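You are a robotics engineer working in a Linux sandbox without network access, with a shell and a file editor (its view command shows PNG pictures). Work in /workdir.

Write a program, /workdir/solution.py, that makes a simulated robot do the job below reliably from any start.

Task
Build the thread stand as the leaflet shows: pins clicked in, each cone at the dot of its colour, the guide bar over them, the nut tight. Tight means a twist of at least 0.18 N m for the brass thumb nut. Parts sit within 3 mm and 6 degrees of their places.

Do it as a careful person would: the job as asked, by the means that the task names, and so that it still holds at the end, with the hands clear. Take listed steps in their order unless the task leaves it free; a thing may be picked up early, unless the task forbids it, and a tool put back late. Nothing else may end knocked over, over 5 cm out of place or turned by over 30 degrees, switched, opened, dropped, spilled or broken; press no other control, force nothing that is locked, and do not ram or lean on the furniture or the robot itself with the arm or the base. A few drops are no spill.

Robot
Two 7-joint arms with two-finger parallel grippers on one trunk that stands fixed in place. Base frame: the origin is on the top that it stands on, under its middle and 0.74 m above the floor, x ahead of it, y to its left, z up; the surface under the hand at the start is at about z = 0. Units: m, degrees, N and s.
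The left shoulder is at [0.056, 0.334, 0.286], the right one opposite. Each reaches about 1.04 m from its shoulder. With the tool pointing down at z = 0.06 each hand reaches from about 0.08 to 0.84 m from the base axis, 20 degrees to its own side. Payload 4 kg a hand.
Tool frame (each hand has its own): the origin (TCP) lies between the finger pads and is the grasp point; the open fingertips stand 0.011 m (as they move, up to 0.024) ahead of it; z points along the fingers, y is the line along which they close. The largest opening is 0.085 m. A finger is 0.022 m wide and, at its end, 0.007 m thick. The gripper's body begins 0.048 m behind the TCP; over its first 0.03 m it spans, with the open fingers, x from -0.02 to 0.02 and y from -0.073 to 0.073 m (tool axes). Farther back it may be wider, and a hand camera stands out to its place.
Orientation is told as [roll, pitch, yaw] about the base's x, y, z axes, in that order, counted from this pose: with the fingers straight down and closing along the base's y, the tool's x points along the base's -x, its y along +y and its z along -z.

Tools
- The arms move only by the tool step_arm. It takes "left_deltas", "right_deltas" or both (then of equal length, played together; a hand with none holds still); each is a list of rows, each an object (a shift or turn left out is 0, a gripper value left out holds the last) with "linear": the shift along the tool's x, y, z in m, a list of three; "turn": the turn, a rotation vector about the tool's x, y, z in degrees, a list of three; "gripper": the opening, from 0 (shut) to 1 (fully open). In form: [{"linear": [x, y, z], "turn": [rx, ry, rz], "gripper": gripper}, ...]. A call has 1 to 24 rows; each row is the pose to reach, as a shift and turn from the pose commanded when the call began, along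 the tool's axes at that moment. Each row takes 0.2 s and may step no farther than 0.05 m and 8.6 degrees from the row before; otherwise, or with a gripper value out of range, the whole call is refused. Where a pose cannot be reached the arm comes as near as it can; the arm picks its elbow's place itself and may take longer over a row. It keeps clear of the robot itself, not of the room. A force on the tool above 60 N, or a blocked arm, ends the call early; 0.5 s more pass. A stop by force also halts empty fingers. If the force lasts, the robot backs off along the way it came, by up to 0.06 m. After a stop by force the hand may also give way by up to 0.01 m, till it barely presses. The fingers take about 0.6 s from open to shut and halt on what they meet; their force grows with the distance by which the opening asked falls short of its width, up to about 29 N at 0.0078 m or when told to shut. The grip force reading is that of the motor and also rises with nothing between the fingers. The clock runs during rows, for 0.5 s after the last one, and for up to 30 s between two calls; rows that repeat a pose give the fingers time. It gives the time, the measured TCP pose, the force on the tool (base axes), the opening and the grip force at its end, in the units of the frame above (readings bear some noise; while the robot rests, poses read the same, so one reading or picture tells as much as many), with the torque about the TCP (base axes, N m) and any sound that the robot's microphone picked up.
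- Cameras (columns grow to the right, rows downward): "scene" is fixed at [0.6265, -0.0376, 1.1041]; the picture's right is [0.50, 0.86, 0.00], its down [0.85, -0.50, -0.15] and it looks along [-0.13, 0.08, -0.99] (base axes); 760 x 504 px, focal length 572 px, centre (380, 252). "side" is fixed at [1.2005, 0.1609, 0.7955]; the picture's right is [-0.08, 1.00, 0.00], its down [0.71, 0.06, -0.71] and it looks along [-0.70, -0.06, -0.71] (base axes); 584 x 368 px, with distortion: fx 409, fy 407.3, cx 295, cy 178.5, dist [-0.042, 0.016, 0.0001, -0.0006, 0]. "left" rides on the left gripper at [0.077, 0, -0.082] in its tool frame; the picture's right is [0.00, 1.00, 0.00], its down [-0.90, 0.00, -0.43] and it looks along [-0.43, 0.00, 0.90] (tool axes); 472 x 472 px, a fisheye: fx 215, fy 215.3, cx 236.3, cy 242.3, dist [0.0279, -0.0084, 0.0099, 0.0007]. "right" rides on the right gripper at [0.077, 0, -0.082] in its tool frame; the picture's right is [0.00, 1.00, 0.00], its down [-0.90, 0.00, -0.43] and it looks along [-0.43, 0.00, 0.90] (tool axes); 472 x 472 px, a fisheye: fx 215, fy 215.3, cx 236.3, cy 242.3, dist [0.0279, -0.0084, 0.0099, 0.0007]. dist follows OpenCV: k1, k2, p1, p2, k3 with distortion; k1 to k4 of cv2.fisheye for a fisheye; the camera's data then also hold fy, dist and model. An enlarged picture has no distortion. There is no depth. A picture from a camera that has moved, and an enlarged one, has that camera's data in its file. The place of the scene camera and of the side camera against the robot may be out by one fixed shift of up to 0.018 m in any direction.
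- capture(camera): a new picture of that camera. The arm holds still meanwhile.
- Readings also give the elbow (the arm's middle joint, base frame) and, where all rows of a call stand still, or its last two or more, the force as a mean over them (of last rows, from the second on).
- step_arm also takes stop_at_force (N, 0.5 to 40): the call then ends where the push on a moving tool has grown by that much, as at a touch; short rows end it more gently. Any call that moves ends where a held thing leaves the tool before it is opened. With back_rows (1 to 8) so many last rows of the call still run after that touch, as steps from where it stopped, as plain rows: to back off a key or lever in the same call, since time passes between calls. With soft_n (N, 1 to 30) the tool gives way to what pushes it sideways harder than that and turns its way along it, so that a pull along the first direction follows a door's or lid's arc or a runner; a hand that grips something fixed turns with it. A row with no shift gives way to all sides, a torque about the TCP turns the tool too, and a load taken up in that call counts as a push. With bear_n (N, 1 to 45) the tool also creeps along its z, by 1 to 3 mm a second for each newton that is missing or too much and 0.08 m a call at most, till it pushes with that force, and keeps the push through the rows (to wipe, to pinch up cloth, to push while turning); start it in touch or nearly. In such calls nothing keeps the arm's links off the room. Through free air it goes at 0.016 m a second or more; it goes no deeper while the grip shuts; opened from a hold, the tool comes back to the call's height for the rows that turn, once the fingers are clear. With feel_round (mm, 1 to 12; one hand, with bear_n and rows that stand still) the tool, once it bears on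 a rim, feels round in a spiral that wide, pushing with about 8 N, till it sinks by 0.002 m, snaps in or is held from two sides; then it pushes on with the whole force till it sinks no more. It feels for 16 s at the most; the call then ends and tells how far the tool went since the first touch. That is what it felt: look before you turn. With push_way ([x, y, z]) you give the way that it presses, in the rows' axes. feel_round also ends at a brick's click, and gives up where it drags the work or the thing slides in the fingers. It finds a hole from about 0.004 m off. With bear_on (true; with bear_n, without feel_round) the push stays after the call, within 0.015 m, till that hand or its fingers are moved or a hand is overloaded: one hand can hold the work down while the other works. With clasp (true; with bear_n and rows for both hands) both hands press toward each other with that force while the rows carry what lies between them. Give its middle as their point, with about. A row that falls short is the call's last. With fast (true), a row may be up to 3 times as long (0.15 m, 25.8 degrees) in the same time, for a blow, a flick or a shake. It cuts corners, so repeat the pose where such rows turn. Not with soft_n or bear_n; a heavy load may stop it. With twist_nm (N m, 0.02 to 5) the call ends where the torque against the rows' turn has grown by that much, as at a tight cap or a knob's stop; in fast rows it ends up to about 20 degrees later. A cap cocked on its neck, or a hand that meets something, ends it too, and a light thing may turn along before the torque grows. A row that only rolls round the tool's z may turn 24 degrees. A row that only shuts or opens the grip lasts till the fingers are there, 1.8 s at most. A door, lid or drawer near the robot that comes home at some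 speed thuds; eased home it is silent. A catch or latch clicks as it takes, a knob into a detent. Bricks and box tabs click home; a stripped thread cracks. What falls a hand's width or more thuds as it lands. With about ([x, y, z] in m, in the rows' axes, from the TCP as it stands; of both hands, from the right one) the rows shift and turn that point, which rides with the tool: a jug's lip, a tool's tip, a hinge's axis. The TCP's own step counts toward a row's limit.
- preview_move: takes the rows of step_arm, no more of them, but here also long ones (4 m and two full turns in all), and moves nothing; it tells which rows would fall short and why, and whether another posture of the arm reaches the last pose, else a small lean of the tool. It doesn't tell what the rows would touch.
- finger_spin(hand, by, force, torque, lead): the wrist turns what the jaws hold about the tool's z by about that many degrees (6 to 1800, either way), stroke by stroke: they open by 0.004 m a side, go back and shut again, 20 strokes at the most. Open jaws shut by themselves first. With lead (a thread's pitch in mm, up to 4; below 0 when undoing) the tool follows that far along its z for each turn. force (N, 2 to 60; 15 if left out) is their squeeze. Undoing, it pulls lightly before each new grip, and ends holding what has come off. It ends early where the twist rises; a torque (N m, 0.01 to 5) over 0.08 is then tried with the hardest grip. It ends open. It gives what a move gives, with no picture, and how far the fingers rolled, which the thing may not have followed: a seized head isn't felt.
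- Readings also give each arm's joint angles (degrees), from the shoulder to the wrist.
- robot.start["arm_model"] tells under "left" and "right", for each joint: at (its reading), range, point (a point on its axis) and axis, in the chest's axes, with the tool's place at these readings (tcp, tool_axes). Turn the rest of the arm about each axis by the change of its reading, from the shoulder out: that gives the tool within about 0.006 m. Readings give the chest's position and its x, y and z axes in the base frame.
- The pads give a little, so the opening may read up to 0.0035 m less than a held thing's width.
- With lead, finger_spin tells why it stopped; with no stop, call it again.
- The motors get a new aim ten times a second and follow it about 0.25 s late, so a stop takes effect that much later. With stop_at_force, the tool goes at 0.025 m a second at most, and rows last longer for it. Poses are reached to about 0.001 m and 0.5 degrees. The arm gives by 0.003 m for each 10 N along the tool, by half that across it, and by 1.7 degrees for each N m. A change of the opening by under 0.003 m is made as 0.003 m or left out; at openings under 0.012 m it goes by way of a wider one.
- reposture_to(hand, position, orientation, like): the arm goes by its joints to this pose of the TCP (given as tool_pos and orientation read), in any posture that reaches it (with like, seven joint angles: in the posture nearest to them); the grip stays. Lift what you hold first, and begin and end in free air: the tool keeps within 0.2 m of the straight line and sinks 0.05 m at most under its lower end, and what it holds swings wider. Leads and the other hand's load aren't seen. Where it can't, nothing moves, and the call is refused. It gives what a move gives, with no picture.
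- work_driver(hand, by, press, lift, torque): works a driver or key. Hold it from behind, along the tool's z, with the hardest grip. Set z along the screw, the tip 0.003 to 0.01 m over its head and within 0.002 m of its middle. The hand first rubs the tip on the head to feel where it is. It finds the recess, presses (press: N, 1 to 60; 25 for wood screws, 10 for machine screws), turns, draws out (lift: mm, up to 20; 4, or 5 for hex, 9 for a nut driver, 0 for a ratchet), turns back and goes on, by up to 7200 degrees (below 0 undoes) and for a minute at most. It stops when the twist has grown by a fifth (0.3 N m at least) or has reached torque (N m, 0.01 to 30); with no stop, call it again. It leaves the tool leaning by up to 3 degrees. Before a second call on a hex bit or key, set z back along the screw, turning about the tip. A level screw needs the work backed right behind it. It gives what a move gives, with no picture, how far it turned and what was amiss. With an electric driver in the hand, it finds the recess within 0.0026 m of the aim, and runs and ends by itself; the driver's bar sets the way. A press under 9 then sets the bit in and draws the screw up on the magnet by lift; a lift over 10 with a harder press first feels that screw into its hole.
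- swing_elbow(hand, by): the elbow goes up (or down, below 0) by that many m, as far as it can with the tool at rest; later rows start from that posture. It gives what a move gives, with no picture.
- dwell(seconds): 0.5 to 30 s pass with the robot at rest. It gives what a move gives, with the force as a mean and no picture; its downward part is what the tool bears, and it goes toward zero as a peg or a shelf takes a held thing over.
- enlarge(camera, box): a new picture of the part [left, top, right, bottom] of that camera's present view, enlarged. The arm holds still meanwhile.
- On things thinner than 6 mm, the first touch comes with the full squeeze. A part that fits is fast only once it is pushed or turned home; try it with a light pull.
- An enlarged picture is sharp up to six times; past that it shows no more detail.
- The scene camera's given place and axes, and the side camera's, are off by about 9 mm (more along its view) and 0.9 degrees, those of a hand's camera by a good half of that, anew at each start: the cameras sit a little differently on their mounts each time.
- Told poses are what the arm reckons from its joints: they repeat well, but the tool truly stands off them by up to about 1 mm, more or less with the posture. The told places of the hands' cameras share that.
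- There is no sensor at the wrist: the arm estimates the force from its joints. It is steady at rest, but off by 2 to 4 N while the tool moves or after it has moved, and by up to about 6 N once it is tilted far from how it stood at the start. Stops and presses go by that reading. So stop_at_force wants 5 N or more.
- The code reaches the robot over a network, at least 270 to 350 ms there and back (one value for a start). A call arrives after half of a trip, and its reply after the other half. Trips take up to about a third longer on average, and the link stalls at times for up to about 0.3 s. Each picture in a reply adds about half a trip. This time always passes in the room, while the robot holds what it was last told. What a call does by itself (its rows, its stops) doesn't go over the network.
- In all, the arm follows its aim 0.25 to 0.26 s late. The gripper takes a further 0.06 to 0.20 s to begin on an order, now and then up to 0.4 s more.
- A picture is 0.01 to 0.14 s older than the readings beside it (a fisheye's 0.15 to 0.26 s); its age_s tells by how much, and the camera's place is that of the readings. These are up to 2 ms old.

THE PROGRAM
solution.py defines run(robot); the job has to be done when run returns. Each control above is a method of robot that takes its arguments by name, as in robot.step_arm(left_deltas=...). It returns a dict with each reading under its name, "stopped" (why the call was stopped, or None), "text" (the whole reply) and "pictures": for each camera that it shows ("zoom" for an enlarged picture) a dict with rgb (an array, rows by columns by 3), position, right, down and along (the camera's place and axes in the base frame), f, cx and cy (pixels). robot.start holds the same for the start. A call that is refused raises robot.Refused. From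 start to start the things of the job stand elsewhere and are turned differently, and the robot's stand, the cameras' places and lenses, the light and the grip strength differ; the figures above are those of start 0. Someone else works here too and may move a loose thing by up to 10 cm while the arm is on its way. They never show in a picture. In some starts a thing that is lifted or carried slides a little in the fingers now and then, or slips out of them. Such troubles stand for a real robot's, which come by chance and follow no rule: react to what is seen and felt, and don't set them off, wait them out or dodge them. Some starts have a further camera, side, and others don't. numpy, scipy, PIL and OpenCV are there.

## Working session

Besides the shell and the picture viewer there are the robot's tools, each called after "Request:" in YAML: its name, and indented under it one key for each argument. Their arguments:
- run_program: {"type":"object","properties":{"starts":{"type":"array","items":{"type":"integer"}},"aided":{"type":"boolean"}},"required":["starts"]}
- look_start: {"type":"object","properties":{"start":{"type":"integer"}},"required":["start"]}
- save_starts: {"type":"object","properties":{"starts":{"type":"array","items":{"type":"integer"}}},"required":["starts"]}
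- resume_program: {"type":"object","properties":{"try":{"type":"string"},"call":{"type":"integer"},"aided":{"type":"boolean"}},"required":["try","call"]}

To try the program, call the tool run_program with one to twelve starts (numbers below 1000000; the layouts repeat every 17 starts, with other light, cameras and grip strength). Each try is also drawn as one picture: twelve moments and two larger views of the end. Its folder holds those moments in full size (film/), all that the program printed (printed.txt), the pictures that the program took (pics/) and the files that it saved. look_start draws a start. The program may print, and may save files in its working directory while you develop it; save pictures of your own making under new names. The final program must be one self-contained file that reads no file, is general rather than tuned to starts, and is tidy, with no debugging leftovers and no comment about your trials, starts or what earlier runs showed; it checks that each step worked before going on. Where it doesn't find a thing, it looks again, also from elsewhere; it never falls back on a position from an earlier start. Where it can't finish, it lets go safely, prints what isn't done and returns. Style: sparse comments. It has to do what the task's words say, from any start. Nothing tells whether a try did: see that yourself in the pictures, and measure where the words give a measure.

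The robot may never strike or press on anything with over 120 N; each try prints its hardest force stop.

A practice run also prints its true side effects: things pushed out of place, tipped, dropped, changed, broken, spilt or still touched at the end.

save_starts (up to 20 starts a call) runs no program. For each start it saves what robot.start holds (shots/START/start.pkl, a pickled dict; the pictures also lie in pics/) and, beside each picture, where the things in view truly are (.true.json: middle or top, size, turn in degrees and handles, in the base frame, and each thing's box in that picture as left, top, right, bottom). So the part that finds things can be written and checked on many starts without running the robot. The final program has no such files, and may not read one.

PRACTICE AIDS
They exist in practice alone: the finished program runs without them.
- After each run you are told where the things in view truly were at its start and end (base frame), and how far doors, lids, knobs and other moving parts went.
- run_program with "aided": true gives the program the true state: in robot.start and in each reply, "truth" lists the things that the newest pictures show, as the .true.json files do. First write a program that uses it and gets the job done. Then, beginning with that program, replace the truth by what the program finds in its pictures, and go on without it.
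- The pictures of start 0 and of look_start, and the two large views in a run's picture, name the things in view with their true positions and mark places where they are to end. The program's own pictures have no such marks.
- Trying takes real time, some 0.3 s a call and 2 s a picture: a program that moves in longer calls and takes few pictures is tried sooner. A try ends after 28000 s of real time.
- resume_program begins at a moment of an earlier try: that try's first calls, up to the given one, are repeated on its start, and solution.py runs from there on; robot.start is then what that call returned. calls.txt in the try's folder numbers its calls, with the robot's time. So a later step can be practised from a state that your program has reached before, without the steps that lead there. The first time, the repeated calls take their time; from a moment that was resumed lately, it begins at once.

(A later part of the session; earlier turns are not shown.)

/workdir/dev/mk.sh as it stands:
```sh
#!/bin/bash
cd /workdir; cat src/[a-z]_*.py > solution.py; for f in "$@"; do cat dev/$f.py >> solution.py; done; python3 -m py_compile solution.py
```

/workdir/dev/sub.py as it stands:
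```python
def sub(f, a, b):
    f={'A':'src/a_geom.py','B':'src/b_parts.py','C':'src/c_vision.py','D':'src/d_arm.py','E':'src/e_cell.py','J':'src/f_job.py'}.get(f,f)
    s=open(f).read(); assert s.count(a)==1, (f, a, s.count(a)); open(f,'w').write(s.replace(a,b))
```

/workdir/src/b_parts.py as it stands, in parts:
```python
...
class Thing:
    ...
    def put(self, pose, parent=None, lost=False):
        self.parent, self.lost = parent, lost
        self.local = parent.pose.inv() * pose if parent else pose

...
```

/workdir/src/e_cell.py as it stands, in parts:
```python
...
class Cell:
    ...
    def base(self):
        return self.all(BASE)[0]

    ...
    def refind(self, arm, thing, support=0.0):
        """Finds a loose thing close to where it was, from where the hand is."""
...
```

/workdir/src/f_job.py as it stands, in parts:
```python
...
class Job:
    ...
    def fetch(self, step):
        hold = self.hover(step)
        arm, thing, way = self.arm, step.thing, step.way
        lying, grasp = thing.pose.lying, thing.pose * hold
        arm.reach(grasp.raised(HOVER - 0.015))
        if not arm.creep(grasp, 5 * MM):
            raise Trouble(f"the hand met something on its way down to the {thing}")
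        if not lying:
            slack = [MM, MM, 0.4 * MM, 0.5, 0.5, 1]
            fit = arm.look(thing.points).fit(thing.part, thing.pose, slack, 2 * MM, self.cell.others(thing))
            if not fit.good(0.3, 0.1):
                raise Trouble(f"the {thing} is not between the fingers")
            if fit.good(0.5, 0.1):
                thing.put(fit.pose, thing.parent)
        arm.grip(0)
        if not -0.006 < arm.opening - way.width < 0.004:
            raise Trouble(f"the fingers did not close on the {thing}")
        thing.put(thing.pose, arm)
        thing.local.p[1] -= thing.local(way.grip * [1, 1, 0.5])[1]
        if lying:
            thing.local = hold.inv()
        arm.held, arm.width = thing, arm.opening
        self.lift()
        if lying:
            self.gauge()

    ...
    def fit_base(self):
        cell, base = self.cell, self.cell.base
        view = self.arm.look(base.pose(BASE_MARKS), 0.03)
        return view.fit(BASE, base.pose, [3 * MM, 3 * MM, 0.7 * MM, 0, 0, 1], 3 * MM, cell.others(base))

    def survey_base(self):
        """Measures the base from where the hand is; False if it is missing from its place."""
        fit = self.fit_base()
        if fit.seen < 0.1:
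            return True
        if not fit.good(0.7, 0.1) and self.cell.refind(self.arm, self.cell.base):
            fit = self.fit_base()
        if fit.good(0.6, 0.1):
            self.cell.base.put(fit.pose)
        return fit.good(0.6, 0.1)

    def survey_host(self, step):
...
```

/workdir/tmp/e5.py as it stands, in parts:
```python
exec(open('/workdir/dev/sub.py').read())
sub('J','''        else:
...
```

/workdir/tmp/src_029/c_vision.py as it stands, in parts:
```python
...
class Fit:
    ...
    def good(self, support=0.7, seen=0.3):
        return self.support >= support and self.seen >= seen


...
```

```bash
cd /workdir && python3 - <<'E'
exec(open('dev/sub.py').read())
sub('J', "if not -0.006 < arm.opening - way.width < 0.004:", "if not -0.006 < arm.opening - way.width < (0.012 if lying else 0.004):")
E
cat dev/lg.sh; ls runs | tail -12; dev/lg.sh 029_start29 262 345 200 | head -90
```

```text
#!/bin/bash
# usage: lg.sh run from to   (compact call log)
awk -v a=$2 -v b=$3 '{n=($1=="c")?$2:$1} n+0>=a && n+0<=b' /workdir/runs/$1/log.txt | sed -E 's/ q( -?[0-9]+){7}//; s/step_arm/s/; s/stop_at_force/saf/; s/, /,/g; s/  +/ /g' | cut -c1-${4:-200}
028_start6
028_start8
029_start22
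029_start24
029_start25
029_start26
029_start27
029_start28
029_start29
029_start30
029_start31
029_start32
 c 262 s l 5 [0.3523,0.204,0.3224] [-0.1,-0.3,143.3] F [0.2,0.5,0.3] Tz -0.28 o 0.0139 23 
263 533s gauge fit mast [-0.43 0.59 0.35] [ 0.18 0.18 -0.45] sup 0.98 seen 0.7
263 533s gauge best_of mast [-0.78 0.82 -0.39] [ 0.15 0.13 -0.56] sup 0.97 seen 0.7
264 533s fit_base fit base [0.36 0.17 0.15] [ 0. -0. 0.03] sup 0.96 seen 0.61
 c 265 s l 2 [0.3666,0.1933,0.3122] [-0.2,0.2,143.8] F [-0.8,0.9,-0.2] Tz -0.07 o 0.0139 24 
 c 266 s l 5 {'saf': 10} [0.3667,0.1934,0.2905] [-0.2,0.2,143.8] F [-0.1,-0.7,0.3] Tz 0.02 o 0.0139 24 
 c 267 s l 2 {'saf': 9} [0.3669,0.1933,0.2858] [-0.2,0.2,143.8] F [-0.6,0.2,-0.1] Tz 0.09 o 0.0139 24 
 c 268 s l 6 {'saf': 9} [0.3671,0.193,0.2804] [-0.2,0.1,143.8] F [-1.0,0.9,5.7] Tz 0.06 o 0.0139 24 
 c 269 s l 1 [0.3667,0.1935,0.2824] [-0.2,0.2,143.8] F [-0.7,0.7,-0.3] Tz -0.14 o 0.0139 24 
 c 270 s l 1 {'saf': 9} [0.3664,0.1922,0.2849] [-0.2,0.2,143.8] F [-0.5,0.7,-0.6] Tz -0.17 o 0.0139 23 
 c 271 s l 6 {'saf': 9} [0.3667,0.1926,0.2805] [0.3,-0.2,143.7] F [-1.7,0.5,4.7] Tz 0.06 o 0.0139 24 
 c 272 s l 1 [0.3666,0.1927,0.281] [0.2,-0.1,143.6] F [-0.9,-0.1,0.2] Tz -0.04 o 0.0139 24 
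 c 273 s l 1 [0.3659,0.1936,0.2922] [0.1,0.0,143.7] F [-1.4,-0.3,0.0] Tz -0.15 o 0.0139 24 
 c 274 s l 1 [0.3669,0.1919,0.2902] [0.1,-0.1,143.7] F [-1.4,0.2,0.2] Tz 0.05 o 0.0139 24 
275 550s gauge fit mast [-0.1 0.14 0.19] [ 0.05 0.06 -0.13] sup 0.96 seen 0.7
275 550s gauge best_of mast [-0.1 0.14 0.19] [ 0.05 0.06 -0.13] sup 0.96 seen 0.7
 c 276 s l 1 {'saf': 10} [0.3673,0.1931,0.2899] [0.2,-0.1,143.7] F [-1.3,0.1,0.2] Tz -0.03 o 0.0139 24 
 c 277 s l 2 {'saf': 9} [0.3665,0.1934,0.2848] [0.2,-0.1,143.7] F [-1.5,0.3,0.0] Tz -0.1 o 0.0139 24 
 c 278 s l 6 {'saf': 9} [0.3662,0.1937,0.2777] [0.0,0.2,143.6] F [-1.2,0.4,0.3] Tz 0.09 o 0.0139 24 
 c 279 s l 7 {'saf': 10} [0.3668,0.1935,0.2616] [0.1,0.4,143.5] F [-1.5,0.9,-3.5] Tz -0.16 o 0.0139 24 ['stopped in row 7 (left hand): FORCE']
 c 280 s l 3 {'saf': 10} [0.3673,0.1935,0.2618] [0.1,0.6,143.5] F [-1.9,0.4,-0.8] Tz -0.23 o 0.0139 24 ['stopped in row 3 (left hand): FORCE']
 c 281 s l 3 {'saf': 10} [0.3668,0.1931,0.2619] [-0.1,0.1,143.7] F [-1.5,0.4,-1.4] Tz -0.14 o 0.0139 24 ['stopped in row 3 (left hand): FORCE']
281 562s !! TROUBLE in enter the mast jammed
281 562s -> recover mast
 c 282 s l 5 [0.366,0.1936,0.3419] [-0.2,0.1,143.7] F [-0.7,-0.6,-0.6] Tz -0.24 o 0.0139 24 
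 c 283 s l 16 [0.3741,0.2076,0.3215] [-0.1,0.2,53.8] F [-0.8,-0.6,0.0] Tz 0.02 o 0.0139 24 
284 568s gauge fit mast [0.06 0.78 0.45] [ 0.28 -0.08 -0.29] sup 0.96 seen 0.7
284 568s gauge best_of mast [0.07 0.78 0.41] [ 0.28 -0.08 -0.29] sup 0.96 seen 0.7
285 568s fit_base fit base [-0.63 -0.45 -0.05] [ 0. -0. 0.01] sup 0.96 seen 0.33
 c 286 s l 2 [0.3628,0.1931,0.3116] [-0.1,0.2,54.3] F [-0.5,0.0,0.3] Tz 0.05 o 0.0139 24 
 c 287 s l 5 {'saf': 10} [0.3634,0.1934,0.2898] [-0.2,0.3,54.3] F [-1.0,-0.1,-0.5] Tz 0.02 o 0.0139 24 
 c 288 s l 2 {'saf': 9} [0.363,0.1934,0.2849] [-0.1,0.3,54.3] F [-0.4,-0.2,-0.1] Tz 0.06 o 0.0139 24 
 c 289 s l 6 {'saf': 9} [0.3633,0.1929,0.2794] [0.0,0.4,54.3] F [-1.5,0.7,6.1] Tz 0.0 o 0.0139 24 
 c 290 s l 7 {'saf': 10} [0.3635,0.193,0.2785] [-0.1,0.3,54.0] F [-0.8,1.2,-2.8] Tz -0.23 o 0.0139 24 ['stopped in row 3 (left hand): FORCE']
 c 291 s l 7 {'saf': 10} [0.3631,0.1932,0.2538] [-0.3,0.3,54.0] F [-1.4,0.7,2.8] Tz -0.02 o 0.0139 24 
291 581s entered [ 0.69 -0.03 0.1 ] 0.2 F [-1.4 0.7 2.8]
292 581s fit_base fit base [-0.43 -0.17 -0.01] [ 0. -0. 0.05] sup 0.89 seen 0.24
 c 293 s l 2 [0.3631,0.1933,0.2534] [-0.4,0.8,54.0] F [-1.2,0.9,1.9] Tz -0.05 o 0.0363 0 
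 c 294 s l 4 [0.3633,0.1939,0.3326] [-0.6,1.2,54.1] F [-0.4,0.5,1.0] Tz -0.2 o 0.0363 0 
295 585s seen_in_seat best_of mast [ 0.2 -0.15 -0.43] [ 0.1 -0.08 0.02] sup 0.76 seen 0.67
295 585s == mount guide bar
295 585s plan left [-224. 0. 0.] hold [90. 0. 0.] [ 0. -8. 25.8] [138.72 80.66 14. ]
 c 296 s l 18 [0.1445,0.0756,0.1198] [0.0,-0.3,136.5] F [0.9,-0.2,-0.3] Tz 0.1 o 0.0465 0 
297 591s refind guide bar [ 4.5 -1.43 0. ] tilt 0 dz -1.3 sup 0.99 seen 1.0 
 c 298 s l 1 [0.1496,0.0738,0.1044] [0.1,-0.3,137.0] F [0.3,1.0,1.0] Tz -0.05 o 0.0465 0 
 c 299 s l 13 {'saf': 10} [0.1494,0.0732,0.0392] [0.0,0.1,137.0] F [-0.8,0.5,1.1] Tz 0.08 o 0.0465 0 
300 596s fetch fit guide bar [-1.22 0.53 -0.35] [ 0.3 0.4 -0.05] sup 0.92 seen 1.0
 c 301 s l 2 [0.1488,0.0734,0.0396] [0.0,0.2,137.0] F [-1.1,0.2,1.2] Tz -0.14 o 0.0239 24 
 c 302 s l 3 [0.1489,0.0738,0.0705] [0.0,0.2,137.0] F [0.4,-0.5,-1.3] Tz -0.18 o 0.0239 24 
 c 303 s l 17 [0.1627,0.0789,0.2535] [0.2,0.1,137.4] F [0.6,-0.2,0.1] Tz -0.16 o 0.0 19 ['heard: thud','stopped in row 8 (left hand): the held thing left the tool']
303 602s !! TROUBLE in bring the guide bar slipped out of the fingers
303 602s -> recover guide bar
 c 304 s l 2 [0.1627,0.0787,0.2537] [0.1,0.0,137.4] F [0.3,-0.9,0.1] Tz -0.19 o 0.0459 0 
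 c 305 s l 5 [0.1629,0.079,0.3338] [0.1,0.1,137.5] F [-1.1,0.1,0.3] Tz -0.25 o 0.0459 0 
305 606s -> seek guide bar 
 c 306 s l 14 [0.1832,0.0761,0.3848] [-0.1,22.0,64.0] F [0.0,0.3,1.9] Tz -0.13 o 0.0849 0 
307 609s finds best_of guide bar [0. 0. 0.] [0. 0. 0.] sup 0.0 seen 0.0
307 609s spot guide bar [135.41 104.43 14. ] tilt 0 dz -2.5 sup 0.99 seen 1.0 
307 609s at guide bar [135.41 104.43 14. ] 52 tilt 0
307 609s plan right [-218. 0. 0.] hold [90. 0. 0.] [ 0. -8. 25.8] [135.41 104.43 14. ]
 c 308 s l 7 [0.1908,0.0601,0.4194] [0.1,0.1,64.0] F [-0.3,0.8,0.0] Tz -0.03 o 0.0849 0 
 c 309 reposture l 0 [0.2889,0.6578,0.4398] [-0.1,-0.3,-125.0] F [-0.4,0.2,-0.2] Tz -0.18 o 0.0849 0 
309 624s -> calibrate right
 c 310 s r 23 [0.3921,0.146,0.3295] [0.0,0.2,-124.7] F [0.8,-0.6,0.0] Tz 0.02 o 0.0853 0 
 c 311 swing_elb r 0 {'by': 0.3} [0.3913,0.1464,0.3313] [-0.2,0.2,-124.7] F [0.2,-0.1,2.4] Tz -0.21 o 0.0853 0 ['right hand out of reach,approached as far as the arm can: row 1']
 c 312 s r 1 [0.3932,0.1448,0.3287] [0.0,-0.4,-125.3] F [0.8,-0.1,0.5] Tz -0.07 o 0.0853 0 
 c 313 s r 1 [0.3924,0.1455,0.33] [0.4,0.3,-124.8] F [0.5,0.0,0.1] Tz -0.13 o 0.0853 0 
314 634s calibrate base [-1.75 2.1 1.67] tilt 0 dz -2.7 sup 0.88 seen 0.48 
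314 634s calibrate fit base [ 0.26 -0.25 -0.91] [-0.96 -0.29 -0.13] sup 0.94 seen 0.5
 c 315 s r 18 [0.3924,0.1454,0.29] [0.3,0.1,-15.1] F [-0.3,-0.3,0.1] Tz -0.03 o 0.0853 0 
 c 316 swing_elb r 0 {'by': 0.3} [0.3922,0.1456,0.2899] [0.2,0.1,-15.1] F [-0.3,-0.7,0.2] Tz 0.06 o 0.0853 0 ['right hand out of reach,approached as far as the arm can: row 1']
 c 317 s r 1 [0.3924,0.1456,0.2901] [-0.4,-0.3,-15.1] F [-0.2,-0.4,-0.1] Tz -0.01 o 0.0853 0 
318 643s calibrate base nothing
 c 319 s r 5 [0.3927,0.1449,0.3254] [0.2,0.0,-4.9] F [0.5,1.4,0.5] Tz -0.14 o 0.0853 0 
320 646s calibrate base nothing
 c 321 s r 20 [0.3922,0.1452,0.3252] [-0.2,0.0,-124.6] F [0.4,-0.9,0.8] Tz -0.07 o 0.0853 0 
322 652s calibrate base [-0.04 0.79 0. ] tilt 0 dz -2.9 sup 0.9 seen 0.45 
322 652s calibrate fit base [ 0.32 -0.31 -1.09] [-1. -0.64 -0.08] sup 0.94 seen 0.46
 c 323 s r 21 [0.3919,0.1455,0.2248] [0.1,-0.1,115.0] F [-0.7,0.4,0.5] Tz 0.09 o 0.0853 0 
 c 324 swing_elb r 0 {'by': 0.3} [0.3923,0.1454,0.2257] [0.0,-0.1,115.0] F [0.0,-0.5,0.1] Tz -0.01 o 0.0853 0 ['right hand out of reach,approached as far as the arm can: row 1']
 c 325 s r 1 [0.3921,0.1454,0.2241] [0.0,-0.1,115.0] F [0.0,-0.1,0.3] Tz 0.02 o 0.0853 0 
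326 661s calibrate base [ 4.26 -5. 0. ] tilt 0 dz -1.7 sup 0.83 seen 0.52 
326 661s calibrate fit base [ 0.32 -0.12 -0.96] [-0.33 -0.97 -0.02] sup 0.86 seen 0.52
 c 327 s r 5 [0.3924,0.1452,0.2898] [0.3,0.1,125.0] F [-0.8,-0.1,-0.6] Tz -0.09 o 0.0853 0 
328 664s calibrate base [0.27 0.46 0. ] tilt 0 dz -2.1 sup 0.84 seen 0.49 
328 664s calibrate fit base [ 0.3 -0.14 -0.81] [-0.35 -0.91 -0.01] sup 0.89 seen 0.49
 c 329 s r 10 [0.3511,0.1188,0.3238] [0.2,22.2,165.2] F [-0.9,-0.3,0.2] Tz 0.03 o 0.0853 0 
330 668s calibrate base [-0.11 2.74 0. ] tilt 0 dz -0.5 sup 0.86 seen 0.51 
330 668s calibrate fit base [ 0.29 -0.04 -0.95] [ 0.1 -0.85 0.05] sup 0.93 seen 0.48
 c 331 s r 10 [0.4264,0.212,0.2438] [0.3,22.3,-154.9] F [0.9,-0.1,0.3] Tz 0.2 o 0.0853 0 
```

```bash
cd /workdir && dev/lg.sh 029_start29 332 375 170 | grep -v '^ c' | head -50; echo; dev/lg.sh 029_start30 168 182 200 ; dev/lg.sh 029_start30 328 385 190 | grep -v '^ c' | head -70
```

```text
332 672s calibrate base [-2.16 1.84 0. ] tilt 0 dz -2.8 sup 0.73 seen 0.47 
332 672s calibrate fit base [ 0.37 -0.32 -0.93] [-0.89 -0.97 -0.02] sup 0.78 seen 0.5
332 672s !! TROUBLE in calibrate the views of the base disagree
332 672s -> recover guide bar
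334 676s plan right [-218. 0. 0.] hold [90. 0. 0.] [ 0. -8. 25.8] [135.41 104.43 14. ]
334 676s -> calibrate right
336 679s calibrate base [-2.58 0.59 0. ] tilt 0 dz -2.9 sup 0.88 seen 0.48 
336 679s calibrate fit base [ 0.25 -0.24 -0.88] [-0.9 -0.29 -0.12] sup 0.93 seen 0.5
340 687s calibrate base nothing
342 690s calibrate base nothing
344 696s calibrate base [-0.19 0.26 0. ] tilt 0 dz -2.8 sup 0.9 seen 0.45 
344 696s calibrate fit base [ 0.34 -0.34 -1.15] [-1.12 -0.68 -0.09] sup 0.93 seen 0.48
348 705s calibrate base [ 4.13 -4.6 0. ] tilt 0 dz -1.8 sup 0.84 seen 0.52 
348 705s calibrate fit base [ 0.3 -0.12 -0.87] [-0.33 -0.9 -0.02] sup 0.86 seen 0.52
350 708s calibrate base [0.63 0.33 0. ] tilt 0 dz -1.9 sup 0.85 seen 0.49 
350 708s calibrate fit base [ 0.3 -0.12 -0.85] [-0.28 -0.94 -0.02] sup 0.89 seen 0.49
352 712s calibrate base [-0.39 2.84 0. ] tilt 0 dz -0.6 sup 0.87 seen 0.51 
352 712s calibrate fit base [ 0.28 -0.05 -0.9 ] [ 0.12 -0.85 0.05] sup 0.93 seen 0.48
354 716s calibrate base [-2.13 1.78 0. ] tilt 0 dz -2.6 sup 0.72 seen 0.47 
354 716s calibrate fit base [ 0.37 -0.3 -0.89] [-0.86 -1. -0.02] sup 0.77 seen 0.5
354 716s calibrated [0.75 4.5 0.18] [ 0.23 0.28 -0. ] [414.53 153.41 -1.53] 51.783 {('red','yellow','blue')}
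356 722s refind guide bar [-2.74 0.31 0. ] tilt 0 dz -0.4 sup 0.99 seen 1.0 
359 727s fetch fit guide bar [-0.64 0.43 -0.11] [0.16 0.06 0.03] sup 0.97 seen 1.0
363 736s gauge fit guide bar [-0.21 -0.02 0.03] [-0.42 -0.34 -0.19] sup 0.86 seen 0.42
363 736s gauge best_of guide bar [-0.49 0.21 -1.68] [-0.14 -0.03 -0.17] sup 0.94 seen 0.42
364 736s fit_base fit base [ 0.88 -0.31 0.84] [ 0. -0. 0.03] sup 0.95 seen 0.47
365 736s survey_host best_of mast [-0.03 -0.01 0.01] [-0.34 -0.49 -0. ] sup 0.88 seen 0.48
370 747s entered [-0.03 0.22 -0.77] 0.1 F [-1.7 -0.6 3.1]
371 747s fit_base fit base [-0.82 0.14 0.5 ] [-0. -0. -0.] sup 0.97 seen 0.46
374 751s seen_in_seat best_of guide bar [ 2.48 -1.93 -0.26] [1.92 2.13 0.03] sup 0.89 seen 0.99
374 751s errors [-0.64 -1.13 -1.45] 0.024
374 751s == mount nut
374 751s plan left [20. 0. 0.] hold [20. 0. 0.] [ 0. 0. 26.] [517.58 15.49 0. ]

 c 168 s l 24 [0.6312,0.3035,0.1819] [0.3,-0.2,63.9] F [-0.8,0.3,1.8] Tz -0.09 o 0.0577 0 
 c 169 s l 6 [0.6809,0.2535,0.1183] [-0.2,0.1,40.0] F [-0.1,0.1,0.6] Tz 0.0 o 0.0577 0 
 c 170 swing_elb l 0 {'by': 0.3} [0.6811,0.2537,0.1185] [-0.2,0.1,40.0] F [-1.2,0.0,-0.2] Tz -0.15 o 0.0577 0 ['left hand out of reach,approached as far as the arm can: row 1']
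 c 171 s l 1 [0.6808,0.2537,0.1176] [0.3,-0.1,40.0] F [-0.6,1.0,-0.8] Tz -0.05 o 0.0577 0 
172 383s refind cone holder [1.22 1.34 0. ] tilt 0 dz 0.1 sup 0.8 seen 0.8 
 c 173 s l 1 [0.683,0.2555,0.1036] [0.2,-0.1,40.0] F [-1.0,-0.7,0.2] Tz 0.06 o 0.0577 0 
 c 174 s l 14 {'saf': 10} [0.6828,0.2549,0.0379] [-0.2,0.1,40.0] F [-0.7,0.3,0.8] Tz -0.02 o 0.0577 0 
175 388s fetch fit cone holder [ 0.56 -0.24 0.04] [-0.05 0.02 0. ] sup 0.1 seen 0.78
175 388s !! TROUBLE in fetch the cone holder is not between the fingers
175 388s -> recover cone holder
 c 176 s l 2 [0.6828,0.2549,0.0381] [-0.2,0.1,40.0] F [-0.7,0.3,0.7] Tz -0.02 o 0.0577 0 
 c 177 s l 5 [0.683,0.2549,0.1182] [-0.2,0.1,40.0] F [-0.9,0.5,-1.9] Tz -0.04 o 0.0577 0 
177 392s plan left [80. 0. 0.] hold [80. 0. 0.] [ 0. 0. 38.] [682.36 255.39 0. ]
 c 178 s l 9 [0.6825,0.2554,0.118] [0.0,0.2,79.9] F [-0.5,-0.1,-1.9] Tz 0.04 o 0.0577 0 
179 395s refind cone holder nothing
179 395s -> seek cone holder
 c 180 s l 10 [0.6755,0.2666,0.385] [-0.1,21.9,123.1] F [-0.6,-0.3,-0.2] Tz -0.02 o 0.0851 0 
181 399s spot cone holder [700.4 306.9 0. ] tilt 0 dz -0.0 sup 0.71 seen 0.88 
181 399s spot cone holder lying nothing
 c 182 s l 17 [0.6721,0.2466,0.3849] [0.2,21.9,-136.7] F [-0.9,0.3,-0.1] Tz -0.09 o 0.0851 0 
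333 700s gauge fit guide bar [0.24 0.04 0.25] [ 0.17 0.32 -0.06] sup 0.91 seen 0.37
333 700s gauge best_of guide bar [0.23 0.04 0.25] [ 0.18 0.31 -0.06] sup 0.91 seen 0.37
334 700s fit_base fit base [ 0.05 -0.06 0.01] [0. 0. 0.39] sup 0.58 seen 0.1
335 700s refind base nothing
335 700s -> seek base
339 712s spot base [424.89 134.28 0. ] tilt 0 dz 0.1 sup 0.86 seen 0.51 
339 712s spot base [477.94 81.6 0. ] tilt 0 dz 0.1 sup 0.79 seen 0.52 
339 712s spot base [480.62 189.33 0. ] tilt 0 dz -0.4 sup 0.66 seen 0.51 
339 712s at base [424.89 134.28 0. ] 45 tilt 0
343 722s gauge fit guide bar [-0.01 0.01 0.02] [0.01 0.01 0.12] sup 0.91 seen 0.37
343 722s gauge best_of guide bar [ 1.47 -1.93 -2.95] [-0.99 -0.89 0.42] sup 0.94 seen 0.38
344 722s fit_base fit base [-0.62 -0.52 -0.01] [ 0. -0. 0.08] sup 0.56 seen 0.1
345 722s refind base nothing
345 722s -> seek base
349 734s spot base [424.8 134.39 0. ] tilt 0 dz 0.6 sup 0.88 seen 0.51 
349 734s spot base [477.97 81.67 0. ] tilt 0 dz 0.6 sup 0.76 seen 0.52 
349 734s spot base [480.07 189.62 0. ] tilt 0 dz -0.2 sup 0.66 seen 0.51 
349 734s at base [424.8 134.39 0. ] 45 tilt 0
353 745s gauge fit guide bar [-0.02 -0.01 0.06] [0.05 0.01 0.08] sup 0.91 seen 0.37
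353 745s gauge best_of guide bar [-0.02 -0.02 0.06] [0.04 0.01 0.08] sup 0.91 seen 0.37
354 745s fit_base fit base [-0.39 -0.57 -0.01] [ 0. -0. 0.04] sup 0.58 seen 0.1
355 745s refind base nothing
355 745s -> seek base
359 757s spot base [424.79 134.16 0. ] tilt 0 dz 0.5 sup 0.87 seen 0.51 
359 757s spot base [477.93 81.42 0. ] tilt 0 dz 0.6 sup 0.77 seen 0.52 
359 757s at base [424.79 134.16 0. ] 45 tilt 0
363 768s gauge fit guide bar [-0.01 0.01 0.11] [0.07 0.03 0.06] sup 0.92 seen 0.37
363 768s gauge best_of guide bar [-0.01 0. 0.07] [0.03 0.01 0.06] sup 0.92 seen 0.37
364 768s fit_base fit base [-0.2 0.04 -0. ] [0. 0. 0.11] sup 0.58 seen 0.1
365 768s refind base nothing
365 768s -> seek base
369 780s spot base [425.02 134.13 0. ] tilt 0 dz 0.5 sup 0.86 seen 0.51 
369 780s spot base [478.16 81.36 0. ] tilt 0 dz 0.7 sup 0.77 seen 0.52 
369 780s at base [425.02 134.13 0. ] 45 tilt 0
373 792s gauge fit guide bar [-0.06 -0.01 0.02] [ 0.27 0.49 -0.11] sup 0.22 seen 0.37
373 792s gauge best_of guide bar [ 1.48 -1.9 -2.97] [0.96 0.7 0.33] sup 0.94 seen 0.38
373 792s SLID 5.658
374 792s fit_base fit base [-0.7 -0.24 -0.01] [ 0. -0. 0.1] sup 0.57 seen 0.1
375 792s refind base nothing
375 792s -> seek base
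379 803s spot base [424.99 134.41 0. ] tilt 0 dz 0.6 sup 0.85 seen 0.51 
379 803s spot base [478.21 81.7 0. ] tilt 0 dz 0.7 sup 0.78 seen 0.52 
379 803s at base [424.99 134.41 0. ] 45 tilt 0
379 803s !! TROUBLE in bring the base could not be made out
379 803s -> recover guide bar
384 816s gauge fit guide bar [ 0.11 -0.04 -0.02] [ 0.43 0.23 -0.02] sup 0.25 seen 0.38
384 816s gauge best_of guide bar [ 0.54 -0.6 -2.05] [4.45 4.6 0.11] sup 0.91 seen 0.37
384 816s SLID 10.341
385 816s fit_base fit base [-0.72 -0.27 -0.01] [0. 0. 0.01] sup 0.43 seen 0.08
```

```bash
cd /workdir && python3 - <<'E'
exec(open('dev/sub.py').read())
sub('J', '''        fit = self.fit_base()
        if fit.seen < 0.1:
            return True
        if not fit.good(0.7, 0.1) and self.cell.refind(self.arm, self.cell.base):
            fit = self.fit_base()
        if fit.good(0.6, 0.1):
            self.cell.base.put(fit.pose)
        return fit.good(0.6, 0.1)
''', '''        fit = self.fit_base()
        if fit.seen > 0.2 and fit.support < 0.7 and self.cell.refind(self.arm, self.cell.base):
            fit = self.fit_base()
        if fit.good(0.6, 0.1):
            self.cell.base.put(fit.pose)
        return fit.seen < 0.2 or fit.support >= 0.6
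''')
E
cat dev/res.sh; ls runs/029_start32/*.pkl; grep -n '!!\|-> ' runs/029_start32/log.txt | head -20; cat dev/debug.py | head -120
```

```text
#!/bin/bash
# usage: res.sh run call [extra dev files]
cd /workdir; r=$1; c=$2; shift 2; dev/mk.sh debug "$@"
cat >> solution.py <<EOT

_Job = Job
def Job(robot):
    job = load_state('/workdir/runs/$r/state$(printf %04d $c).pkl', robot)
    if 'patch' in globals(): patch(job)
    return job
EOT
runs/029_start32/state0026.pkl
runs/029_start32/state0037.pkl
runs/029_start32/state0064.pkl
runs/029_start32/state0091.pkl
runs/029_start32/state0116.pkl
runs/029_start32/state0138.pkl
runs/029_start32/state0147.pkl
runs/029_start32/state0151.pkl
runs/029_start32/state0153.pkl
runs/029_start32/state0154.pkl
runs/029_start32/state0155.pkl
runs/029_start32/state0156.pkl
runs/029_start32/state0157.pkl
45:6 19s -> calibrate left
88:37 101s !! TROUBLE in bring the pin slipped out of the fingers
89:37 101s -> recover pin
92:39 104s -> seek pin 
220:147 312s !! TROUBLE in bring the cone holder slipped out of the fingers
221:147 312s -> recover cone holder
224:149 316s -> seek cone holder 
230:151 319s !! TROUBLE in plan the cone holder is out of reach
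231:151 319s -> recover cone holder
234:153 327s !! TROUBLE in plan the cone holder is out of reach
235:153 327s -> recover cone holder
237:154 328s !! TROUBLE in plan the cone holder is out of reach
238:154 328s -> recover cone holder
240:155 329s !! TROUBLE in plan the cone holder is out of reach
241:155 329s -> recover cone holder
243:156 331s !! TROUBLE in plan the cone holder is out of reach
244:156 331s -> recover cone holder
246:157 332s !! TROUBLE in plan the cone holder is out of reach
247:157 332s -> recover cone holder
249:158 333s !! TROUBLE in plan the cone holder is out of reach


# ---- development only ----
import json, time, traceback, sys, functools
np.set_printoptions(precision=2, suppress=True, linewidth=200)
LOG = open('log.txt', 'w', buffering=1)
CALLS = [0]; CELL = [None]; DEPTH = [0]
def note(*what):
    print(CALLS[0], f"{CELL[0].reply['time_s']:.0f}s" if CELL[0] else '', *[round(float(w), 3) if isinstance(w, float) else w for w in what], file=LOG)
_call = Cell.call
TRUTH = {}
def call(self, name, **k):
    CALLS[0] += 1; CELL[0] = self
    r = _call(self, name, **k)
    if 'left_tool_pos' in r:
        h = k.get('hand') or ('left' if 'left_deltas' in k else 'right')
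        ex = [l.replace('the force on the tool changed by as much as was asked', 'FORCE')[:130].split('; the commanded')[0] for l in r['text'].split('\n') if not l.startswith(('time_s', 'left_', 'right_', 'chest', 'truth')) and 'joints allow' not in l]
        print('  c', CALLS[0], name[:9], h[0], len(k.get(h + '_deltas', [])), {a: b for a, b in k.items() if 'deltas' not in a and a not in ('hand', 'like', 'position', 'orientation', 'push_way')} or '',
              r[h + '_tool_pos'], r[h + '_orientation'], 'F', r[h + '_contact_force'], 'Tz', r[h + '_ft_torque'][2], 'o', r[h + '_opening'], round(r[h + '_finger_force']),
              'q', *[round(q) for q in r[h + '_joint angles']], ex or '', file=LOG)
    return r
Cell.call = call
def show(view, things, name, others=()):
    im = np.ascontiguousarray(view.picture['rgb'][..., ::-1]).copy()
    for part, pose in things:
        e = part.edges_from(pose.inv()(view.camera.p)); P = pose(e[:, :3]); fr = view.free(P, Thing(part, pose), others)
        for u in view.project(P[fr]): cv2.circle(im, (int((u[0] - .5) * 16), int((u[1] - .5) * 16)), 9, (0, 255, 0), -1, cv2.LINE_AA, 4)
    cv2.imwrite(f'v{CALLS[0]:03d}_{name}.jpg', im)
def _vision(name):
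    f = getattr(View, name)
    def g(self, part, first, *a, **k):
        DEPTH[0] += 1
        try: r = f(self, part, first, *a, **k)
        finally: DEPTH[0] -= 1
        if not DEPTH[0]:
            who = sys._getframe(1).f_code.co_name
            if who in ('<genexpr>', 'support'): who = 'gen'
            fits = r if isinstance(r, list) else [r]
            was = first[0] if isinstance(first, list) else first
            for x in fits[:1 if who != 'spot' else 4]:
                d = (x.pose.p - was.p) / MM if isinstance(was, Pose) else x.pose.p / MM if who == 'spot' else (x.pose.p - np.array(was)) / MM
                note('   ', who, name, part.name, d, turn_of(x.pose.R @ was.R.T) if isinstance(was, Pose) else round(x.pose.yaw, 1), 'sup', round(x.support, 2), 'seen', round(x.seen, 2))
            if not fits: note('   ', who, name, part.name, 'nothing')
            if who != 'gen': show(self, [(part, x.pose) for x in fits[:1]], who + '_' + name[:3] + '_' + part.name[:4])
        return r
    setattr(View, name, g)
for _n in ('fit', 'best_of'): _vision(_n)
_match = Cell.match
def match(self, view, part, guess, *a, **k):
    DEPTH[0] += 1
    try: r = _match(self, view, part, guess, *a, **k)
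    finally: DEPTH[0] -= 1
    who = sys._getframe(1).f_code.co_name
    for x in r[:1 if who != 'spot' else 4]:
        note('   ', who, part.name, x.pose.p / MM if who == 'spot' else (x.pose.p - guess.p) / MM, 'tilt', round(x.pose.tilt), 'dz', round((x.seen_at.p[2] - x.pose.p[2]) / MM, 1), 'sup', round(float(x.support), 2), 'seen', round(float(x.seen), 2), x.colour or '')
    if not r: note('   ', who, part.name, 'lying' if guess.lying else '', 'nothing')
    if who != 'spot' or (view.tool and r): show(view, [(part, x.pose) for x in r[:1 if who != 'spot' else 4]], who + '_' + part.name[:4] + 'L' * guess.lying)
    return r
Cell.match = match
def _step(cls, name):
    f = getattr(cls, name)
    def g(self, *a, **k):
        what = [str(x) if isinstance(x, Step) else str(x) if isinstance(x, Thing) else x.hand if isinstance(x, Arm) else '' for x in a]
        if name in ('mount', 'seek', 'click', 'recover', 'calibrate', 'put_down', 'leave'): note('==' if name == 'mount' else '->', name, *what)
        try: r = f(self, *a, **k)
        except Trouble as t:
            if not getattr(t, 'told', 0): note('!! TROUBLE in', name, t); t.told = 1
            raise
        if name == 'plan': note('  plan', r[0].hand, np.round(split(a[0].thing.pose * r[1])), 'hold', np.round(split(r[1])), r[1].p / MM, a[0].thing.pose.p / MM)
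        if name == 'gauge' and r > 0.003: note('  SLID', r / MM)
        if name == 'twist': note('  twist', r)
        if name == 'seen_in_seat' and a[0].thing.part is BAR:
            true = self.cell.base.pose * Pose(SOCKET + UP * (SHOULDER - WAYS[MAST].entry))
            note('  errors', (true.inv()(a[0].thing.pose(BAR.middle / 2)) - BAR.middle / 2) / MM, wrap(a[0].thing.pose.yaw - true.yaw))
        if name == 'seen_in_seat' and a[0].thing.part is NUT: note('  nut height', (a[0].thing.pose.p[2] - a[0].seat.p[2]) / MM)
        if name == 'seen_in_seat' and not r: note('  UNSEEN')
        if name == 'enter': note('  entered', (a[0].thing.pose.p - a[0].seat.p) / MM, round(a[0].thing.pose.tilt, 1), 'F', self.arm.reading('contact_force'))
        if name == 'calibrate': note('  calibrated', a[0].correction[:3] / MM, np.degrees(a[0].correction[3:]), self.base.pose.p / MM, self.base.pose.yaw, set(self.dot_votes))
        if name in ('survey', 'seek'):
            for t in (self.things if name == 'survey' else a[:1]): note('  at', t, t.pose.p / MM, round(t.pose.yaw), 'tilt', round(t.pose.tilt))
        return r
    setattr(cls, name, g)
for _n in ('mount', 'plan', 'fetch', 'bring', 'enter', 'click', 'tighten', 'inspect', 'withdraw', 'recover', 'build', 'put_down', 'leave', 'gauge', 'twist', 'seen_in_seat', 'seat_part'):
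    if hasattr(Job, _n): _step(Job, _n)
for _n in ('survey', 'seek', 'calibrate'): _step(Cell, _n)

import pickle, types, io, os
_m = types.ModuleType(__name__); _m.__dict__.update(globals()); 
PARTS = {k: v for k, v in globals().items() if isinstance(v, Part)}
CLASSES = {k: v for k, v in globals().items() if isinstance(v, type) and v.__module__ == __name__}
class _P(pickle.Pickler):
    def persistent_id(self, o):
        if isinstance(o, Part): return ('part', next(k for k, v in PARTS.items() if v is o))
        if isinstance(o, type) and o.__module__ == __name__: return ('class', o.__name__)
        if o is CELL[0].robot: return ('robot', 0)
        if isinstance(o, Way) and o in WAYS.values(): return ('way', next(k for k, v in PARTS.items() if WAYS.get(v) is o))
def save_state(job):
    with open(f'state{CALLS[0]:04d}.pkl', 'wb') as f: _P(f).dump(job)
def load_state(path, robot):
    class U(pickle.Unpickler):
        def persistent_load(self, p): return robot if p[0] == 'robot' else PARTS[p[1]] if p[0] == 'part' else WAYS[PARTS[p[1]]] if p[0] == 'way' else CLASSES[p[1]]
    job = U(open(path, 'rb')).load(); CELL[0] = job.cell; CALLS[0] = int(path[-8:-4]); return job
def _saving(name):
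    f = getattr(Job, name)
    def g(self, *a, **k):
        try: save_state(self)
        except Exception as e: note('state not saved', repr(e))
        return f(self, *a, **k)
    setattr(Job, name, g)
_saving('mount'); _saving('recover')
_play = Arm.play
PATHS = open('paths.jsonl', 'w', buffering=1)
def play(self, poses, opening=None, **k):
    print(json.dumps([CALLS[0] + 1, self.hand, max(self.opening, opening or 0), self.reading('elbow').tolist(), [[*p.p.round(4), *turn_of(p.R).round(2)] for p in poses]]), file=PATHS)
    return _play(self, poses, opening, **k)
Arm.play = play
```

```bash
cd /workdir && dev/res.sh 029_start32 147 && head -3 runs/029_start32/calls.txt && sed -n 145,150p runs/029_start32/calls.txt | cut -c1-160
```

```text
1 2.7 s step_arm
2 11.1 s reposture_to
3 18.8 s reposture_to
145 308.1 s step_arm
146 309.6 s step_arm
147 311.9 s step_arm
148 313.7 s step_arm
149 315.5 s step_arm
150 319.0 s step_arm
```

Request:
resume_program:
  try: "029_start32"
  call: 147

```text
start 32: the program ran to its end; ended at 946 s after 237 calls; force stops 0; side effects: none; picture: runs/030_start32/film.png
truly, at the start (base frame, m): thread stand base middle [0.384, 0.2, 0.024], turned -72.0 degrees; cone holder middle [0.465, 0.008, 0.025], turned 119.0 degrees; red thread cone middle [0.724, 0.428, 0.053], turned -23.0 degrees; cone holder middle [0.788, 0.328, 0.025], turned -106.0 degrees; yellow thread cone middle [0.439, 0.384, 0.053], turned 171.0 degrees; cone holder middle [0.609, 0.463, 0.025], turned -40.0 degrees; blue thread cone middle [0.581, 0.239, 0.053], turned 21.0 degrees; square mast middle [0.381, -0.069, 0.127], turned 55.0 degrees; thread guide bar middle [0.191, -0.032, 0.019], turned 65.0 degrees; spool pin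 middle [0.296, -0.188, 0.051], turned 55.0 degrees; spool pin middle [0.323, -0.15, 0.051], turned 55.0 degrees; spool pin middle [0.351, -0.112, 0.051], turned 55.0 degrees; brass thumb nut middle [0.566, 0.072, 0.008], turned 141.0 degrees; thread stand leaflet middle [0.287, 0.509, 0.133], turned 40.0 degrees; black thread cone middle [0.612, 0.35, 0.053], turned 45.0 degrees; pin block middle [0.34, -0.127, 0.013], turned 55.0 degrees
truly, at the end (base frame, m): thread stand base middle [0.384, 0.2, 0.024], turned -72.0 degrees; cone holder middle [0.342, 0.268, 0.045], turned -51.0 degrees; red thread cone middle [0.341, 0.268, 0.078], turned 91.0 degrees; cone holder middle [0.39, 0.12, 0.045], turned -25.0 degrees; yellow thread cone middle [0.366, 0.194, 0.078], turned 179.0 degrees; cone holder middle [0.366, 0.194, 0.045], turned -130.0 degrees; blue thread cone middle [0.389, 0.12, 0.078], turned -94.0 degrees; square mast middle [0.427, 0.214, 0.143], turned 18.0 degrees; thread guide bar middle [0.398, 0.206, 0.25], turned -74.0 degrees; spool pin middle [0.342, 0.269, 0.051], turned 82.0 degrees; spool pin middle [0.365, 0.194, 0.051], turned -132.0 degrees; spool pin middle [0.389, 0.12, 0.051], turned -97.0 degrees; brass thumb nut middle [0.427, 0.214, 0.263], turned 132.0 degrees; thread stand leaflet middle [0.287, 0.509, 0.133], turned 40.0 degrees
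```

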